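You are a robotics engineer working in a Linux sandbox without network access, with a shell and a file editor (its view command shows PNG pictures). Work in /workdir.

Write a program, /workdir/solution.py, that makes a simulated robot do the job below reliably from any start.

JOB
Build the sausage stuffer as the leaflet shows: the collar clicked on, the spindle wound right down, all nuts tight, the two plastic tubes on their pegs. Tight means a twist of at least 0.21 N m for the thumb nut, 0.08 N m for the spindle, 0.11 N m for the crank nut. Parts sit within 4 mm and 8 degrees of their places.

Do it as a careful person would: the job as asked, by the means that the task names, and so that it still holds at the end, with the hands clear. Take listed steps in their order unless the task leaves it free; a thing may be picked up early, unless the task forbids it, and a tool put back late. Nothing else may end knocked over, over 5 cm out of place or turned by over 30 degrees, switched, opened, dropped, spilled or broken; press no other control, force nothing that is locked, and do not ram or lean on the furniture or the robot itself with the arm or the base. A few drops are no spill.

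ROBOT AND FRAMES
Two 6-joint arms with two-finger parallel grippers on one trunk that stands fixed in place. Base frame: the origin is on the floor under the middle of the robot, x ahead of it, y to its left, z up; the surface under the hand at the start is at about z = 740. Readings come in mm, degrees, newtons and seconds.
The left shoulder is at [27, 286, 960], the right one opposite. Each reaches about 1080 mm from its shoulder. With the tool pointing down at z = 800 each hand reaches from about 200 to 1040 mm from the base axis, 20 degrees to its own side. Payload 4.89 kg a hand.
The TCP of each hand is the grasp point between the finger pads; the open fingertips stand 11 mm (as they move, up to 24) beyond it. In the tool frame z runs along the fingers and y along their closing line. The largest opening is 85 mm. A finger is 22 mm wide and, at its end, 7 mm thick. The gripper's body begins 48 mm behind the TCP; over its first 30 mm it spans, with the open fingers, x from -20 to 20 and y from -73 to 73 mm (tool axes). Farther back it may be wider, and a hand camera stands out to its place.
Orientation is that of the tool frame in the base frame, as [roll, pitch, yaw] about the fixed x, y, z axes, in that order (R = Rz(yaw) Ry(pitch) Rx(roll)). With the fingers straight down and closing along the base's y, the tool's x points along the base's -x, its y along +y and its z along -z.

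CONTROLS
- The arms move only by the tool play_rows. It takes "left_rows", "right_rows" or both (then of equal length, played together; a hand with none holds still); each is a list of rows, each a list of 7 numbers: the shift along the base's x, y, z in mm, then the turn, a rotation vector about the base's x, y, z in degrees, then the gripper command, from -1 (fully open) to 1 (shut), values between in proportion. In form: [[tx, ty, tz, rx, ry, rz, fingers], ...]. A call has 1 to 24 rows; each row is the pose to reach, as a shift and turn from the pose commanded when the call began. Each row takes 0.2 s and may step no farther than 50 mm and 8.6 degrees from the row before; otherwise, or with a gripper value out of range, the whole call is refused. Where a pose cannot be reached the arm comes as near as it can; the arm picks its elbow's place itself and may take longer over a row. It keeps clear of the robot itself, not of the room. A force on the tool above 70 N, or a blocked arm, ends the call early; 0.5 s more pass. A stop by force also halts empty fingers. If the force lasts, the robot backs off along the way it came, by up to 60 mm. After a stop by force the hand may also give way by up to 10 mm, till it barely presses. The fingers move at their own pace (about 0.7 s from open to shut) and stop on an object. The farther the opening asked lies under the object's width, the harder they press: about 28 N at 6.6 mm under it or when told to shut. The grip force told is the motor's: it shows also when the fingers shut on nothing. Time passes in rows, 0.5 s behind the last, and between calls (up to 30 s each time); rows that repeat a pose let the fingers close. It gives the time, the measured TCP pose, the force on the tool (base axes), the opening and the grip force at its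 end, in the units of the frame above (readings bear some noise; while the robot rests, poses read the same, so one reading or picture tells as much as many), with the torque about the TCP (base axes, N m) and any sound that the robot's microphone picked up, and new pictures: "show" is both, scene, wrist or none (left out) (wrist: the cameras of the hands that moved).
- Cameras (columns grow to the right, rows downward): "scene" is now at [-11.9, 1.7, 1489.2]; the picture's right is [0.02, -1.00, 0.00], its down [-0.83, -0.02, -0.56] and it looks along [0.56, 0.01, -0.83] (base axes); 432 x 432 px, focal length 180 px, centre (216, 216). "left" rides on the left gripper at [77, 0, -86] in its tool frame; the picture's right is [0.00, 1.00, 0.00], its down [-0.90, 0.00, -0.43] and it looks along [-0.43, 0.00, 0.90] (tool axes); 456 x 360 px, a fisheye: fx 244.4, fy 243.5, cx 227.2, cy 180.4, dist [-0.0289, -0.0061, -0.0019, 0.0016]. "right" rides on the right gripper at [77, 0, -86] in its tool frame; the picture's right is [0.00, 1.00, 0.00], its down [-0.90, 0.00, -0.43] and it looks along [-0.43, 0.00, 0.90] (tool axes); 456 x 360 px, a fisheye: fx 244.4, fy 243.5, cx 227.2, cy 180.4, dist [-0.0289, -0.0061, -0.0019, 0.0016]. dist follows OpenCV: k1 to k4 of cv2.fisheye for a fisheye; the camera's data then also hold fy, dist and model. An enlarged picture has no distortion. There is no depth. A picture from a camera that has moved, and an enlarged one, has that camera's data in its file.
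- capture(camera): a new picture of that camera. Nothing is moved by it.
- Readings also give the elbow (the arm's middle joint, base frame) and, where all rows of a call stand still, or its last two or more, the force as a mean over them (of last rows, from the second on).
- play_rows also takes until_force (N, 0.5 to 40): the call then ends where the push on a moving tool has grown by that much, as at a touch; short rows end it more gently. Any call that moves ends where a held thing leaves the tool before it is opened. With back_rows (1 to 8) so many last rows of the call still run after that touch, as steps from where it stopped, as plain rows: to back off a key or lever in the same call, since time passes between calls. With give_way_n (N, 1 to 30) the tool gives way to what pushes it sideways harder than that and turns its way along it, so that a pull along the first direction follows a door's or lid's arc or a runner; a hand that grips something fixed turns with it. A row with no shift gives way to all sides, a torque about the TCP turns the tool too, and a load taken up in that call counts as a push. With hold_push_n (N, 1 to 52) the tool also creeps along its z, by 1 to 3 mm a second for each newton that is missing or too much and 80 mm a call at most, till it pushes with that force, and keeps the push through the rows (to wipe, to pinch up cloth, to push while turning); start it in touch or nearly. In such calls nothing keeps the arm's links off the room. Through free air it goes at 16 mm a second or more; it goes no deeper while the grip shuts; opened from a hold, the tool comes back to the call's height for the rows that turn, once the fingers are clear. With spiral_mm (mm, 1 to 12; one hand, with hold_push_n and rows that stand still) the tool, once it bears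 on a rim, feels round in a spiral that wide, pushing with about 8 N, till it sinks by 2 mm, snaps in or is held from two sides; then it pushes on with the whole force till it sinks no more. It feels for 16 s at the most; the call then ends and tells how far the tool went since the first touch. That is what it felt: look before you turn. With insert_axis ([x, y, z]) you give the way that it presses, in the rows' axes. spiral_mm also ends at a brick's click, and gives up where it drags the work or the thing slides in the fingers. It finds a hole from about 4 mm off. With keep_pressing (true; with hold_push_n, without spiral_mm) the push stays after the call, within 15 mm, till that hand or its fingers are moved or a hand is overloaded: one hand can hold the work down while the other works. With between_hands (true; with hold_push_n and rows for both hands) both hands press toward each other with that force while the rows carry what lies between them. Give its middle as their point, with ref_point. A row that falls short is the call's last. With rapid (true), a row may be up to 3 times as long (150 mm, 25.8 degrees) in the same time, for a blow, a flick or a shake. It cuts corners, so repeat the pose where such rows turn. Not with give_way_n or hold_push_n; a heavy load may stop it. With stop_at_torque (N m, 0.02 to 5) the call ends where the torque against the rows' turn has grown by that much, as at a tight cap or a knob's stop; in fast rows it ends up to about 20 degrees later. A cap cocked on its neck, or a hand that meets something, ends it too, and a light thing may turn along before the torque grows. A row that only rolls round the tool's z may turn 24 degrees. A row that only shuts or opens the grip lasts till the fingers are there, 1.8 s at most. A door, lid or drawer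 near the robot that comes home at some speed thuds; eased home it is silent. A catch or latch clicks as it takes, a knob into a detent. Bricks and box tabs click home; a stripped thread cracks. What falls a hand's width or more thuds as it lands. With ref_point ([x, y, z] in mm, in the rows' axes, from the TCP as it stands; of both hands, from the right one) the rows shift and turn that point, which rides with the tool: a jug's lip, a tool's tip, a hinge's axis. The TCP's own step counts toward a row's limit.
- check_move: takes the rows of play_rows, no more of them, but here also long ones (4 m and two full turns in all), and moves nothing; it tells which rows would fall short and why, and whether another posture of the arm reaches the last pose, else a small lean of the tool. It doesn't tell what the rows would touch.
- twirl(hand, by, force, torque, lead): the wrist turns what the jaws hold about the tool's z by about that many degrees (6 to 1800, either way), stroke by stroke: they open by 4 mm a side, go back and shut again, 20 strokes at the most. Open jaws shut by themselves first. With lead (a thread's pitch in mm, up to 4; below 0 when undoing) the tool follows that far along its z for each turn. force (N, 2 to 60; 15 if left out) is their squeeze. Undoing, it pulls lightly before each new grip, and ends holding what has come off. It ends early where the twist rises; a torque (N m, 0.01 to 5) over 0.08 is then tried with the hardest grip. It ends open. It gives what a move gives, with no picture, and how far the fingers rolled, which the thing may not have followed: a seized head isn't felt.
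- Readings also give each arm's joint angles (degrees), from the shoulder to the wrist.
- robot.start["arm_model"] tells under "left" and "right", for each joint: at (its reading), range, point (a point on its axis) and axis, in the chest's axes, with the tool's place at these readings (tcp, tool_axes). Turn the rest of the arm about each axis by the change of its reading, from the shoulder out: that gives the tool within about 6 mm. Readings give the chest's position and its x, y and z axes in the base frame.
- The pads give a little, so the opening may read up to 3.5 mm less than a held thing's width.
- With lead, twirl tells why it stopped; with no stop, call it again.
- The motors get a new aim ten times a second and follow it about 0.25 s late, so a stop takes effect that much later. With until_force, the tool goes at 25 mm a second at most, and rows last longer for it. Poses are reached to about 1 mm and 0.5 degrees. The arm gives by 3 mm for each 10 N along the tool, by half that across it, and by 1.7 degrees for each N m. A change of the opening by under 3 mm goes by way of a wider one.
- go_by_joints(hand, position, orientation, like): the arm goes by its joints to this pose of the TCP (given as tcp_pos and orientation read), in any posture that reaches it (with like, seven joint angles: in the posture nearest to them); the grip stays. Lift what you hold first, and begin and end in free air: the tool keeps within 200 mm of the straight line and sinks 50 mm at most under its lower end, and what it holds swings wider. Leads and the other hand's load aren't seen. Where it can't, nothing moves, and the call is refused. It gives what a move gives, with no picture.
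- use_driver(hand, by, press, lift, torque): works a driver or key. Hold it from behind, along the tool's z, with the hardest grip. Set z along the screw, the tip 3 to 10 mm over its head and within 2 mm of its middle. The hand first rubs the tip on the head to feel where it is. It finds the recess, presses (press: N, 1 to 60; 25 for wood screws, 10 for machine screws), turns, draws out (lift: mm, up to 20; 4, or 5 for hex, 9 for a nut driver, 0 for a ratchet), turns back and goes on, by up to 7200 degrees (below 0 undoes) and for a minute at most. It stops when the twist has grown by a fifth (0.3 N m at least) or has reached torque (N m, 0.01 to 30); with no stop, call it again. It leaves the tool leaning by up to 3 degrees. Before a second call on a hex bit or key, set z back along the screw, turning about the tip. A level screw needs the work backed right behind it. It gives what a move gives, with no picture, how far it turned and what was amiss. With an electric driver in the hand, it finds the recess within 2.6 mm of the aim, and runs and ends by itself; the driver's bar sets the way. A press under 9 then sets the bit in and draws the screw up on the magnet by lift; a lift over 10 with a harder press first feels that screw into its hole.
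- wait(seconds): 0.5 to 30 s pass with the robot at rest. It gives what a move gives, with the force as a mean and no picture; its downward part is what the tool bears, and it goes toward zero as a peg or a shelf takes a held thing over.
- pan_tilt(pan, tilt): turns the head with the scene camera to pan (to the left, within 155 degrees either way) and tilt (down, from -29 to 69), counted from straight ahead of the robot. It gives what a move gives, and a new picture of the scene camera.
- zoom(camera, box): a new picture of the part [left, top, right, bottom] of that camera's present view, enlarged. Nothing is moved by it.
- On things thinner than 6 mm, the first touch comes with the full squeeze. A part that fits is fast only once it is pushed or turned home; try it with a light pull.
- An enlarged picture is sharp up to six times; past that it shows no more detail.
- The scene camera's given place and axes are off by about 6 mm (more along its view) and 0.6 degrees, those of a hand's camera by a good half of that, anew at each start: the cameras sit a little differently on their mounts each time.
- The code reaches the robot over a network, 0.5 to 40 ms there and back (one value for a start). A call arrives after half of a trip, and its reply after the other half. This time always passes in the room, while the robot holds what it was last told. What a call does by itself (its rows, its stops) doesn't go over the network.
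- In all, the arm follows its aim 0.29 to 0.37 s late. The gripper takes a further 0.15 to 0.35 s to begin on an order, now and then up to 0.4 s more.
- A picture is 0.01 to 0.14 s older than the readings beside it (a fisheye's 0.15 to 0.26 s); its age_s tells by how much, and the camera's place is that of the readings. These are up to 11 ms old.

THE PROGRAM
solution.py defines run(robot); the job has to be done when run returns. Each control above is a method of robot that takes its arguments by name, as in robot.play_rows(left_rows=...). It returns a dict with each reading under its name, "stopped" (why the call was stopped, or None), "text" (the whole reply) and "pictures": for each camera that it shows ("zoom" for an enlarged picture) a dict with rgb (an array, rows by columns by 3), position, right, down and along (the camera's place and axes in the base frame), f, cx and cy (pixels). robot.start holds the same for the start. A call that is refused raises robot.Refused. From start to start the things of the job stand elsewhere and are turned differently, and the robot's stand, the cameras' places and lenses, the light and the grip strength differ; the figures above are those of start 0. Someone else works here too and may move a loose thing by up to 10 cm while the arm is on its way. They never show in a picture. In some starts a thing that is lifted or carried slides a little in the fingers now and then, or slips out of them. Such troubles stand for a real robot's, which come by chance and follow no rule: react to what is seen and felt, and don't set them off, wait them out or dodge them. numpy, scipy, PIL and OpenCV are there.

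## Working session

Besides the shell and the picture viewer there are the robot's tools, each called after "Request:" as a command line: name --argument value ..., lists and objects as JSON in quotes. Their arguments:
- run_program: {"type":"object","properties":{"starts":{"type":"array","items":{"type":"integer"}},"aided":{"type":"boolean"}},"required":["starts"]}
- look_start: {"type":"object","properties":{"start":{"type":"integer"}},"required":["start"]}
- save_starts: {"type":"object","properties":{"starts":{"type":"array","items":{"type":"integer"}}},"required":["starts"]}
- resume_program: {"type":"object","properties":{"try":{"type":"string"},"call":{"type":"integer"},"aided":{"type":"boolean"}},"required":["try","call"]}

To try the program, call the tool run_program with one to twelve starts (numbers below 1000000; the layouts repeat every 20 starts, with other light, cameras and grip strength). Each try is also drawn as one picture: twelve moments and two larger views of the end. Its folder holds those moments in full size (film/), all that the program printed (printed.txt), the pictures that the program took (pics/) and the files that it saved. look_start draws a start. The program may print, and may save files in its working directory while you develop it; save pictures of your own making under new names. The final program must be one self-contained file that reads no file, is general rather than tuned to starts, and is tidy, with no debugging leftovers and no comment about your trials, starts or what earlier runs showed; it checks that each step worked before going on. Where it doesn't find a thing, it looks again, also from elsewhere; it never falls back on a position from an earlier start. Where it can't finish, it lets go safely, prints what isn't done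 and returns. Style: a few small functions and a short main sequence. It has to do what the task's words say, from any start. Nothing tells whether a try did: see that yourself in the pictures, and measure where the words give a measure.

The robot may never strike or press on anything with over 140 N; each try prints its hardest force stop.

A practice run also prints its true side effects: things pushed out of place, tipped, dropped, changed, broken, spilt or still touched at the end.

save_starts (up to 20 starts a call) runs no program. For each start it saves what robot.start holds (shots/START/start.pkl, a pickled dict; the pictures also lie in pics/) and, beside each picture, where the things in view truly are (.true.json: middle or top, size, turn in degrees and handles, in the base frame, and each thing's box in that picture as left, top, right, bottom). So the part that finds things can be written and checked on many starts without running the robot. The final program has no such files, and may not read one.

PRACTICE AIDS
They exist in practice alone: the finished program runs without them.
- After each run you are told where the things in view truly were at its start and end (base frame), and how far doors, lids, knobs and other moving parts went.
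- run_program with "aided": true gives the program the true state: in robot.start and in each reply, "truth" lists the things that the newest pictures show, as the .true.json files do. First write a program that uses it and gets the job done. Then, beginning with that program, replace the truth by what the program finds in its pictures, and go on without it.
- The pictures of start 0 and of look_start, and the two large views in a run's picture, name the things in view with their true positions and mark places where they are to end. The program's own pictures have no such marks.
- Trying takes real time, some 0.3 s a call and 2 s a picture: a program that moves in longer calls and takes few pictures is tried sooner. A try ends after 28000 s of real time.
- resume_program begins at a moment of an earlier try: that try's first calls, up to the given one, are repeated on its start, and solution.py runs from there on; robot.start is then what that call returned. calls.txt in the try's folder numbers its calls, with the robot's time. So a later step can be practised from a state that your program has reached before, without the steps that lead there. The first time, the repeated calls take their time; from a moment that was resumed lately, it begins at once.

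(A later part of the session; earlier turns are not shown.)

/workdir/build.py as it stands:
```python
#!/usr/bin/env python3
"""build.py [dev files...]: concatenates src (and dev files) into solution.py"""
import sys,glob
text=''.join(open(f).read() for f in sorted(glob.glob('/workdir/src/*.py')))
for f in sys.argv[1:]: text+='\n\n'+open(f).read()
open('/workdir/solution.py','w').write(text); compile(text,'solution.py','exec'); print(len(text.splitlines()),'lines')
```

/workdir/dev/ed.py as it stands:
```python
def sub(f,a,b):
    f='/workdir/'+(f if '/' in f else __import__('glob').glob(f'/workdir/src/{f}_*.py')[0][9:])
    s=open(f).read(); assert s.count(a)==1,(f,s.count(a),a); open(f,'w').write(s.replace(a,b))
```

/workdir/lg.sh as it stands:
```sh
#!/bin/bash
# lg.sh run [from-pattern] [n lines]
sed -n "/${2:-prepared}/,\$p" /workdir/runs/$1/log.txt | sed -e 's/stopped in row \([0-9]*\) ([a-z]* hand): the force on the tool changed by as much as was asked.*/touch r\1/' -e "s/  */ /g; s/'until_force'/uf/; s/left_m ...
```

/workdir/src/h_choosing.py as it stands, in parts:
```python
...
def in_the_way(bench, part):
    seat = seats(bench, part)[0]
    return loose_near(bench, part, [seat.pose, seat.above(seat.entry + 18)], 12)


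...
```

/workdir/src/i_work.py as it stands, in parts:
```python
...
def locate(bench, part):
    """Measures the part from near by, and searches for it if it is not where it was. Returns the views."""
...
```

```bash
cd /workdir && cat src/h_choosing.py src/b_parts.py src/d_finding.py
```

```text
# ---------------------------------------------------------------- choosing grips and places

MARGINS = (1, 2, 3, 5, 8, 12)
SPINS = spun(UPRIGHT)


@dataclasses.dataclass(eq=False)
class Place:
    """A pose for a part, the way out of it, and the heights at which the part enters it and is let go."""
    pose: np.ndarray
    out: np.ndarray
    entry: float
    drop: float
    cost: float = 0.0
    final: bool = True
    drawback: callable = float      # works out a further cost

    def above(self, height):
        return shift(*height * self.out) @ self.pose

    def height(self, pose):
        return (pose - self.pose)[:3, 3] @ self.out

    def misfit(self, pose):
        """How far a pose lies beside the way in (mm) and is tilted (degrees)."""
        return norm(np.cross((pose - self.pose)[:3, 3], self.out)), angle(pose[:3, 2], self.pose[:3, 2])


def seats(bench, part):
    """The part's place on the thing that guides it, in all the turns that leave it the same."""
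    host, front = part.host, heading(bench.base.pose[:, 0])
    period = {BASE: 360, BARREL: 360, SPINDLE: 90}.get(host.model, 1)
    front += (heading(host.pose[:, 0]) - front + period / 2) % period - period / 2
    axis = apply(host.pose, (0, 0, host.model.middle[2]))
    seat = shift(*axis[:2], bench.table) @ turn("z", front) @ part.seat
    return [Place(seat @ turn("z", a), seat[:3, 2], part.entry, part.drop) for a in part.turns]


def free_spots(bench, part):
    """A few spots on the boards with room for the part, and how awkward each is."""
    points = np.vstack([apply(pose, model.skin) for model, pose in bench.shapes(part)])
    standing = KDTree(points[points[:, 2] > bench.table + 10, :2])
    radius, found = min(part.model.radius, 45), []
    grid = list(itertools.product(np.arange(radius - 150, 150 - radius, 8), np.arange(radius - 130, 130 - radius, 8), [8]))
    spots = np.vstack([apply(board.pose, grid) for board in bench.boards.values()])
    room = standing.query(spots[:, :2])[0] - 0.5 * radius
    costs = 3 * np.log(60 / room.clip(1, 60)) + (np.abs(spots[:, 0] - 560) - 100).clip(0) / 15
    costs += 3 * (part.side * (spots[:, 1] - bench.base.pose[1, 3]) < 0) + np.abs(spots[:, 1]) / 500
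    for k in np.argsort(costs):
        if room[k] > 3 and len(found) < 4 and all(norm(spots[k] - spot) > 70 for spot, _ in found):
            found.append((spots[k], costs[k]))
    return found


def drawback(bench, terrain, part, pose):
    """Whether there is room for the part to lie so, and how hard it then is to pick it up from its top end."""
    if terrain.room(apply(pose, part.model.skin[::3]), 5) < -1:
        return np.inf
    if pose[2, 2] > 0.2:
        return 0
    hand, middle = bench.hands[bench.side_of(pose[:3, 3], part.side)], apply(pose, part.model.middle) + 10 * UP
    tools = [shift(*middle) @ turn("z", heading(pose[:, 2])) @ turn("y", 40) @ turn("z", flip) @ DOWN @ shift(z=-24)
             for flip in BOTH]
    return min(12, *(crowding(terrain, tool, 40, 25) + strain(hand, terrain, tool, 60 * UP) for tool in tools))


def sidings(bench, part):
    """Places where the part can be put down for a while, to be out of the way or to be gripped anew."""
    places, spots, terrain = [], free_spots(bench, part), bench.terrain(part)
    flips = spun(UPRIGHT, BOTH if part.turns is BOTH else [0])
    for rest in (rest for rest in [*part.rests, *part.topples] if not overturned(rest)):
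        lying, cost = resting(part.model, rest), 10 + angle(rest[2, :3], part.rests[0][2, :3]) / 10
        for (spot, awkward), spin, flip in itertools.product(spots, SPINS, flips):
            pose = shift(*spot) @ spin @ lying @ flip
            places.append(Place(pose, UP, 5, 5, cost + awkward, False,
                                functools.cache(functools.partial(drawback, bench, terrain, part, pose))))
    return places


def with_slack(part, places):
    """The places, and those that allow it also with the part let go higher up, in case it has slid in the fingers."""
    slacks = {True: (0, 3, 6) if part.drop and not part.pitch else (0,), False: (0, 5, 15)}
    return [dataclasses.replace(place, entry=max(place.entry, place.drop + slack), drop=place.drop + slack,
                                cost=place.cost + slack * (1 if place.final else 3))
            for place in places for slack in slacks[place.final]]


@functools.cache
def swept(wide, narrow):
    """Points on the gripper at a wide opening and on its fingertips at a narrow one, and the room that each needs."""
    tips = gripper(narrow).skin
    skin = np.vstack([tips[tips[:, 2] > fingertip(narrow) - 1], gripper(wide).skin[::2], HOUSING.skin])
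    return skin, np.outer(np.clip(-skin[:, 2] / 10, 0, 8), UP)


def leaning(tool):
    tilt = math.degrees(math.acos(max(min(-tool[2, 2], 1), -1)))
    return (tilt / 40) ** 2 + 10 * tool[2, 1] ** 2 if tilt < 95 else np.inf


def grounding(terrain, tool, width):
    """A quick, rough test of whether the gripper would meet anything."""
    skin, needed = swept(round(width), round(width))
    return 0 if terrain.room(apply(tool, skin[::13]) - needed[::13], 2) > -1 else np.inf


def crowding(terrain, tool, wide, narrow):
    """How close the gripper comes to anything beside it, at this pose and on the straight way to it: 0 at best."""
    skin, needed = swept(round(wide), round(narrow))
    points = apply(tool, skin) - needed
    if tool[2, 2] > -0.99:
        points = np.vstack([points, *(points[::3] - back * tool[:3, 2] for back in (8, 20, 40))])
    cramped = bisect.bisect(MARGINS, False, key=lambda margin: terrain.room(points, margin) < 0.4)
    return 3 * np.log(MARGINS[-1] / MARGINS[cramped - 1]) if cramped else np.inf


def strain(hand, terrain, tool, way):
    """How little the arm likes a pose, and to back away from it by the way: 0 at best."""
    postures = [hand.arm.inverse(end) for end in (tool, shift(*way) @ tool)]
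    if any(joints is None for joints in postures) or terrain.room(hand.arm.skin(postures[0]), 12) < 5:
        return np.inf
    return (postures[0][6] / 90) ** 2


def destinations(hand, terrain, grip, in_hand, places):
    """The places, best first, for a part that is held so."""
    to_tool = inv(in_hand)
    return best_first([(place.above(place.drop) @ to_tool, place) for place in places if grip.firm or not place.final],
                      lambda tool, place: place.cost + leaning(tool),
                      lambda tool, place: grounding(terrain, tool, grip.parting),
                      lambda tool, place: place.drawback(),
                      lambda tool, place: crowding(terrain, tool, grip.parting, grip.width),
                      lambda tool, place: strain(hand, terrain, tool, (place.entry - place.drop + 20) * place.out))


def approaches(hand, terrain, part, places):
    """The ways, best first, in which the hand can grip the part and bring it to one of the places."""
    least = [min((place.cost for place in places if firm or not place.final), default=np.inf) for firm in (0, 1)]

    @functools.cache
    def onward(grip):
        return next(destinations(hand, terrain, grip, inv(grip.pose), places), (None, np.inf))[1] - least[grip.firm]

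    twins = [part.pose @ turn("z", a) for a in part.turns]
    return best_first([(twin @ grip.pose, grip) for twin in twins for grip in part.grips],
                      lambda tool, grip: grip.cost + leaning(tool) + least[grip.firm],
                      lambda tool, grip: grounding(terrain, tool, grip.opening),
                      lambda tool, grip: onward(grip),
                      lambda tool, grip: crowding(terrain, tool, grip.opening, grip.width),
                      lambda tool, grip: strain(hand, terrain, tool, 60 * UP))


def squared(part):
    """The pose of a round part, turned about its axis so that its x points as far up as it can."""
    if part.turns is not ROUND:
        return part.pose
    return part.pose @ turn("z", heading(part.pose[2, :2] + 0.02 * part.pose[0, :2]))


def loose_near(bench, part, poses, reach):
    """The other loose parts within reach of this one at some poses, the nearest first."""
    tree = KDTree(np.vstack([apply(pose, part.model.skin[::10]) for pose in poses]))
    gaps = {other: tree.query(apply(other.pose, other.model.skin[::10]))[0].min()
            for other in bench.parts if other is not part and not other.placed and other.pose is not None}
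    return sorted((other for other in gaps if gaps[other] < reach), key=gaps.get)


def in_the_way(bench, part):
    seat = seats(bench, part)[0]
    return loose_near(bench, part, [seat.pose, seat.above(seat.entry + 18)], 12)


def neighbours(bench, part):
    return loose_near(bench, part, [part.pose], 70)


# ---------------------------------------------------------------- the things of the job

DECK = 16.0
ROD_Y = 74.0
SIDES = (1, -1)
SPOUTWARD = turn("y", -90)


def tube(colour, radius):
    return Model(Solid(colour, [(11.3, 0), (17.8, 0), (17.8, 2.8), (13.8, 2.8), (13.8, 22.8), (radius, 32.8),
                                (radius, 84.7), (radius - 1.5, 84.7), (radius - 1.5, 32.8), (11.3, 22)]))


def guide(side):
    return [(x, side * y) for x, y in ((-63.9, 22.2), (-63.9, 33.7), (-51.4, 33.7), (-51.4, 22.2), (-54.8, 22.2),
                                       (-54.8, 30.6), (-60.5, 30.6), (-60.5, 22.2))]


def board(rails, *holders):
    return Model(Solid("wood", oblong(320, 278.5, rounding=8), span=(0, 8), spacing=4), *holders,
                 *(block("wood", length, 7, x, y + apart * side, 8, 16, spacing=3)
                   for length, x, y, apart in rails for side in SIDES))


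BASE = Model(
    Solid("red", oblong(183, 195.1, rounding=14), span=(0.5, DECK), spacing=4),
    Solid("red", circle(51.05, first=-166.4, last=166.4) + circle(46, first=164.9, last=-164.9), span=(DECK, 32.2)),
    *(Solid("red", guide(side), span=(DECK, 36)) for side in SIDES),
    *(rod("red", (10.5, DECK), (10.5, 31.3), at=shift(-68, 73 * side)) for side in SIDES),
    *(rod("steel", (3.9, DECK), (3.9, 169.8), (3, 171.2), at=shift(0, ROD_Y * side)) for side in SIDES))
BARREL = Model(Solid("steel", [(0, 0), (45, 0), (45, 84.7), (43, 84.7), (43, 2.5), (0, 2.5)], spacing=3),
               sleeve("steel", 8.9, 10.2, 44, 71.2, at=shift(z=17.7) @ SPOUTWARD))
STEEL_TUBE, WHITE_TUBE, BLACK_TUBE = tube("steel", 10), tube("white", 7.4), tube("black", 5.05)
FORK = Model(Solid("black", [(-29.4, 0), (-14.9, 0), (-14.9, 34.2), (14.9, 34.2), (14.9, 0), (29.4, 0), (29.4, 57.6),
                             (-29.4, 57.6)], span=(-1.85, 1.85), at=turn("xyz", 90, 0, 90)))
PISTON = Model(rod("white", (40.9, 0), (40.9, 7.4), (33, 7.4), (33, 15), (7.85, 15), (7.85, 90.5), (6.9, 91.6)))
SEAL = Model(sleeve("blue", 33.7, 41.2, 0, 7.8))
PLATE = Model(Solid("steel", [(9, 0), (38.6, 0), (38.6, 2.7), (13.85, 2.7), (13.85, 17.8), (9, 17.8)]))
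COLLAR = Model(sleeve("black", 8.55, 13.3, 0, 13.6, spacing=1.5))
SPACER = Model(sleeve("steel", 4.75, 7.9, 0, 124.7))
BRIDGE = Model(Solid("red", oblong(29.8, 175.8), circle(9), *(circle(4.6, 0, ROD_Y * side) for side in SIDES),
                     span=(0, 11.7)),
               sleeve("brass", 7.9, 13.4, 1, 18.8))
WASHER = Model(sleeve("steel", 5.1, 10.5, 0, 2.9, spacing=1.2))
THUMB_NUT = Model(Solid("brass", [(4.75, 0), (7.6, 0), (7.6, 4.7), (14.7, 4.7), (14.7, 14.6), (4.75, 14.6)], spacing=1.5))
SPINDLE = Model(rod("steel", (6.8, 0), (6.8, 61), (14.65, 61), (14.65, 75)),
                Solid("steel", oblong(9.6, 9.6), span=(75, 86.6), spacing=1),
                rod("steel", (2.75, 86.6), (2.75, 97.6), spacing=1.2))
CRANK = Model(Solid("red", circle(6.3, -7.5, 7, 86, 180) + circle(6.3, -7.5, -7, 180, 274) + circle(7, 62.5, -2.3, -86, 0)
                    + circle(7, 62.5, 2.3, 0, 86), oblong(11.6, 11.6), span=(0, 11.5), spacing=1.5),
              rod("black", (6.3, 11.5), (8.4, 23.2), (9.2, 41.6), (8.4, 43.7), (7, 45.2), at=shift(60.2)))
CRANK_NUT = Model(rod("black", (13, 0), (12.9, 13.6), (11.3, 15.8), spacing=1.5))
LEFT_BOARD = board([(92, -93.2, 73.8, 29.7), (73, 9.4, 73.8, 25.2)], block("wood", 7, 16, -118, -106, 8, 15),
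                   *(block("wood", 9, 4, -49, -106 + 13.5 * side, 8, 12) for side in SIDES),
                   *(block("wood", 6, 12, 21 + 5.5 * side, y, 8, 20) for y in (-64, -108) for side in SIDES))
RIGHT_BOARD = board([(30, -19.8, 76.7, 27.5), (41, 50.8, 34.2, 44.9), (34, -23.5, -65.1, 25)],
                    *(rod("wood", (9.5, 8), (9.5, 24), at=shift(125.1, y)) for y in (-35.4, -105.2)),
                    *(rod("wood", (3.5, 8), (3.5, 24), at=shift(125.3, 76.7 + 27.5 * side)) for side in SIDES),
                    sleeve("wood", 7.6, 13, 8, 32.8, at=shift(45.5, -105.5)))
LEAFLET = Model(Solid("white", oblong(424, 304, 0, 152), span=(-2, 0), at=turn("xyz", 60, 0, -90), spacing=6))


# ---------------------------------------------------------------- finding things

MATERIALS = {  # mean and spread of brightness, redness and yellowness, against the table's white
    "white": ((-0.1, 0.02, 0.03), (0.28, 0.05, 0.06)), "wood": ((-0.4, 0.2, 0.32), (0.25, 0.05, 0.07)),
    "red": ((-0.85, 0.75, 0.1), (0.4, 0.25, 0.13)), "brass": ((-0.6, 0.3, 0.75), (0.5, 0.15, 0.2)),
    "blue": ((-0.75, -0.3, -0.35), (0.35, 0.14, 0.14)), "black": ((-1.35, 0.1, 0.12), (0.38, 0.12, 0.15)),
    "steel": ((-0.45, 0.07, 0.09), (0.45, 0.1, 0.14))}
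DIRECTIONS = 8


def edge_clues(view):
    """For each direction, how much each pixel looks like a sharp edge that runs that way."""
    (gx, gy), edges = view.slopes, []
    for way in np.arange(DIRECTIONS) * np.pi / DIRECTIONS:
        nx, ny = np.float32([np.cos(way), np.sin(way)])
        across, along = (np.sqrt(cv2.transform(slope * slope, np.ones((1, 3))))
                         for slope in (gx * nx + gy * ny, gy * nx - gx * ny))
        strength = np.maximum(across - along, 0)
        sharp = np.maximum(strength - 0.9 * cv2.GaussianBlur(strength, (0, 0), 2), 0) ** 2
        edges.append(cv2.GaussianBlur(sharp / (sharp + SHARP ** 2), (0, 0), 0.9))
    return 4 * (np.array(edges) - 0.5 * np.mean(edges, 0) - 0.12)


def colour_clues(rgb, white, bare):
    """For each material, how much more each pixel looks like it than like its surroundings."""
    def tones(picture):
        r, g, b = np.log((picture + np.float32(8)) / np.float32(white + 8)).transpose(2, 0, 1)
        return (r + g + b) / 3, r - g, g - b

    def likeness(mean, spread):
        return (1 + sum(((t - m) / s) ** 2 for t, m, s in zip(tone, mean, spread)) / 8) ** -5 / np.prod(spread)

    tone = tones(cv2.GaussianBlur(rgb, (0, 0), 0.7))
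    around = cv2.resize(cv2.medianBlur(cv2.resize(rgb, None, fx=0.2, fy=0.2), 21), rgb.shape[1::-1])
    odds = {name: likeness(*material) for name, material in MATERIALS.items()}
    odds["steel"] = 0.7 * odds["steel"] + 0.25 * odds["white"] + 0.05 * odds["wood"]
    usual = (0.4 * likeness(tones(around), (0.25, 0.05, 0.06)) + 0.5 * np.where(bare, odds["white"], odds["wood"])
             + 0.04 * sum(odds.values()))
    return 0.5 * np.log(np.array(list(odds.values())) / usual).clip(-2, 2).astype("f")


SHARP = 0.007


class Clues:
    """What speaks for and against an edge of each direction, and for each material, in each pixel of a view."""

    def __init__(self, view, white, grounds=(), shapes=()):
        self.view = view
        self.maps = np.concatenate([edge_clues(view), colour_clues(view.rgb, white, ~view.covered(grounds))])
        self.maps[:, [0, -1]] = self.maps[:, :, [0, -1]] = 0
        self.explain([*view.screens, *shapes])
        for ground in grounds:
            self.explain_edges(*ground)

    def explain(self, shapes):
        """Blanks what known things cover."""
        self.maps[:, self.view.covered(shapes)] = 0

    def explain_edges(self, model, pose):
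        """Blanks the edges of a known thing on which others may stand."""
        points, tangents = visible_contour(model, pose, self.view, most=3000)
        points, tangents = apply(pose, points), tangents @ pose[:3, :3].T
        ends = np.rint(np.stack([self.view.project(points + way * tangents) for way in (-2, 2)], 1)).astype("i")
        directions = self.directions(points, tangents)
        for way, edges in enumerate(self.maps[:DIRECTIONS]):
            near = list(ends[(directions - way + 1) % DIRECTIONS < 3])
            edges[(cv2.polylines(np.zeros(edges.shape, np.uint8), near, False, 1, 3) > 0) & (edges > 0)] = 0

    def directions(self, points, tangents):
        normals = self.view.normals(points, tangents)
        return np.rint(np.arctan2(normals[:, 1], normals[:, 0]) / np.pi * DIRECTIONS).astype(int) % DIRECTIONS

    def rate(self, model, poses, count):
        """How well the model fits the picture at each of some poses that are much alike."""
        view, typical = self.view, poses[len(poses) // 2]
        sight = unit(apply(inv(typical), view.eye) - model.middle)
        points, tangents, materials = sketch(model, tuple(np.rint(4 * sight)), count)
        directions = self.directions(apply(typical, points[:len(tangents)]), tangents @ typical[:3, :3].T)
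        shares = np.bincount(directions)[directions] ** -0.6
        weights = np.r_[shares / shares.sum(), np.full(len(materials), 1 / len(materials))].astype("f")
        lens = np.array([[view.f, 0, view.centre[0] + 0.5], [0, view.f, view.centre[1] + 0.5], [0, 0, 1]])
        matrices = (lens @ inv(view.pose)[:3] @ poses).astype("f").transpose(1, 0, 2)
        u, v, depth = matrices @ at_height(points, 1).T.astype("f")
        height, width = self.maps.shape[1:]
        column, row = (u / depth).clip(0, width - 1).astype("i"), (v / depth).clip(0, height - 1).astype("i")
        return self.maps.take((np.r_[directions, materials] * height + row) * width + column) @ weights


@functools.cache
def sketch(model, sight, count):
    """Some edge points with their directions and some surface points with their materials, seen from one side."""
    sight = unit(np.array(sight))
    eye = model.middle + 500 * sight

    def spread_out(points):
        chosen = np.random.default_rng(0).permutation(len(points))[:600]
        chosen = chosen[~model.hides(np.eye(4), points[chosen], eye)]
        cells = np.rint(np.cross(points[chosen], sight) / (1 + model.radius / 20))
        return chosen[np.sort(np.unique(cells, axis=0, return_index=True)[1])]

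    points, tangents = model.contour(np.eye(4), eye)
    edge, skin = spread_out(points)[:count], spread_out(model.skin)[:count // 2]
    materials = [DIRECTIONS + list(MATERIALS).index(colour) for colour in model.colours[skin]]
    return np.vstack([points[edge], model.skin[skin]]), tangents[edge], materials


def rate(model, poses, clues, count=120):
    return sum(clue.rate(model, poses, count) for clue in clues) / len(clues)


def coloured(model, pose, views, others, white):
    """Whether the views show the model's colours where it would be; steel mirrors anything and doesn't count."""
    votes, dyed = [0], np.flatnonzero(model.colours != "steel")
    for view in views if len(dyed) else ():
        chosen = dyed[::len(dyed) // 600 + 1]
        chosen = chosen[view.shows(apply(pose, model.skin[chosen]), [(model, pose), *others])]
        columns, rows = np.rint(view.project(apply(pose, model.skin[chosen]))).astype(int).T
        materials = [list(MATERIALS).index(colour) for colour in model.colours[chosen]]
        votes += list(colour_clues(view.rgb, white, True)[materials, rows, columns])
    return np.mean(votes) > -0.75


def resting(model, attitude):
    """The pose of a model in this attitude with its middle over the origin and its lowest point at its level."""
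    return shift(*-apply(attitude, model.middle)[:2], -apply(attitude, model.skin)[:, 2].min()) @ attitude


def scan(model, attitudes, low, high, levels, clues, grain=4, count=8):
    """The best places between two corners for a model that stands on one of the levels in one of the attitudes."""
    found = []
    tiles = [np.array_split(np.arange(a, b, grain), int((b - a) / 170) + 1) for a, b in zip(low, high)]
    for attitude in attitudes:
        rest = resting(model, attitude)
        for xs, ys in itertools.product(*tiles):
            places = np.stack(np.meshgrid(xs, ys, levels), -1).reshape(-1, 3)
            poses = np.tile(rest, (len(places), 1, 1))
            poses[:, :3, 3] += places
            likely = np.sort(np.argsort(rate(model, poses, clues, 14))[-len(poses) // 25:])
            poses, places = poses[likely], places[likely]
            scores = rate(model, poses, clues)
            for _ in range(2):
                best = scores.argmax()
                found.append((scores[best], poses[best].copy()))
                scores[np.abs(places - places[best]).max(1) < 17] = -9
    kept = []
    for _, pose in sorted(found, key=lambda entry: -entry[0]):
        if len(kept) < count and all(np.abs(apply(pose - other, model.skin[::50])).max() > 15 for other in kept):
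            kept.append(pose)
    return kept


def climb(model, pose, clues, slack=np.array([3, 3, 3, 10, 10, 10])):
    """Improves a pose by trying ever smaller changes. Returns its score and the pose."""
    random = np.random.default_rng(0)
    slack = slack * np.repeat([1, min(1, 25 / model.radius)], 3)
    for size in (1, 1, 1, 0.7, 0.7, 0.5, 0.3, 0.2):
        steps = size * slack * random.normal(size=(201, 6))
        steps[100] = 0
        poses = np.tile(pose, (len(steps), 1, 1))
        poses[:, :3, :3] = Rotation.from_rotvec(steps[:, 3:], degrees=True).as_matrix() @ pose[:3, :3]
        poses[:, :3, 3] += steps[:, :3] + (pose - poses)[:, :3, :3] @ model.middle
        scores = rate(model, poses, clues)
        pose = poses[scores.argmax()]
    return scores.max(), pose


def best_turn(detail, pose, views, others, angles):
    """The pose turned about its z so that a small detail of the thing lies on the most edges."""
    def evidence(turned):
        return sum((view.find_edges(apply(turned, points), tangents @ turned[:3, :3].T, 1)[2] - 0.3).sum()
                   for view, points, tangents in visible_contours(detail, turned, views, others))

    return max((pose @ turn("z", a) for a in angles), key=evidence)
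```

```bash
cd /workdir && python3 - <<'EOF'
import sys; sys.path.insert(0,'dev')
from ed import sub
sub('i','''        wanted = part
        try:
            for wanted in in_the_way(bench, part):''','''        wanted = part
        for lost in (other for other in bench.parts if other.pose is None and other is not part):
            locate(bench, lost)
        try:
            for wanted in in_the_way(bench, part):''')
EOF
grep -h "mean force" -r runs/022_start1/*.txt | head -3; python3 -m pyflakes --version; python3 build.py; python3 dev.py; (while true; do free -m | sed -n 2p; sleep 60; done > /tmp/free.log 2>&1 &) ; cat lg.sh
```

```text
   2    4.5     18r [-155.6  445.5   53.7    0.    -0.    -0. ] l  -> [ 400.   517.8 1091.9] F [ 0.7  0.1 -0.7] w 85.1 0.1  left_mean force: [-0.32, 0.36, -0.11] right_mean force: [-0.07, 0.06, 0.13]
   4    7.0     9r [-135.1  -50.2   44.3   -0.    -0.    -0. ] r  -> [ 398.7 -520.4 1089.7] F [-0.4  0.   0.3] w 85.4 0.0  left_mean force: [0.07, 0.02, -0.1] right_mean force: [-1.05, -0.1, 0.28]
  11   16.9     4r [-13.4 -21.5  -7.4  -0.2  -0.8   1. ] l  -> [ 615.  -188.8 1078. ] F [ 0.2 -0.1  0.1] w 85.1 0.0  left_mean force: [-0.22, -0.3, 0.06] right_mean force: [-0.02, 0.01, -0.02]
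1709 lines
1831 lines
#!/bin/bash
# lg.sh run [from-pattern] [n lines]
sed -n "/${2:-prepared}/,\$p" /workdir/runs/$1/log.txt | sed -e 's/stopped in row \([0-9]*\) ([a-z]* hand): the force on the tool changed by as much as was asked.*/touch r\1/' -e "s/  */ /g; s/'until_force'/uf/; s/left_mean force: [^]]*] right_mean force: [^]]*]//; s/'hold_push_n'/push/; s/'insert_axis': [^]]*]//" | cut -c1-${4:-330} | head -${3:-200}
python3.13: No module named pyflakes
```

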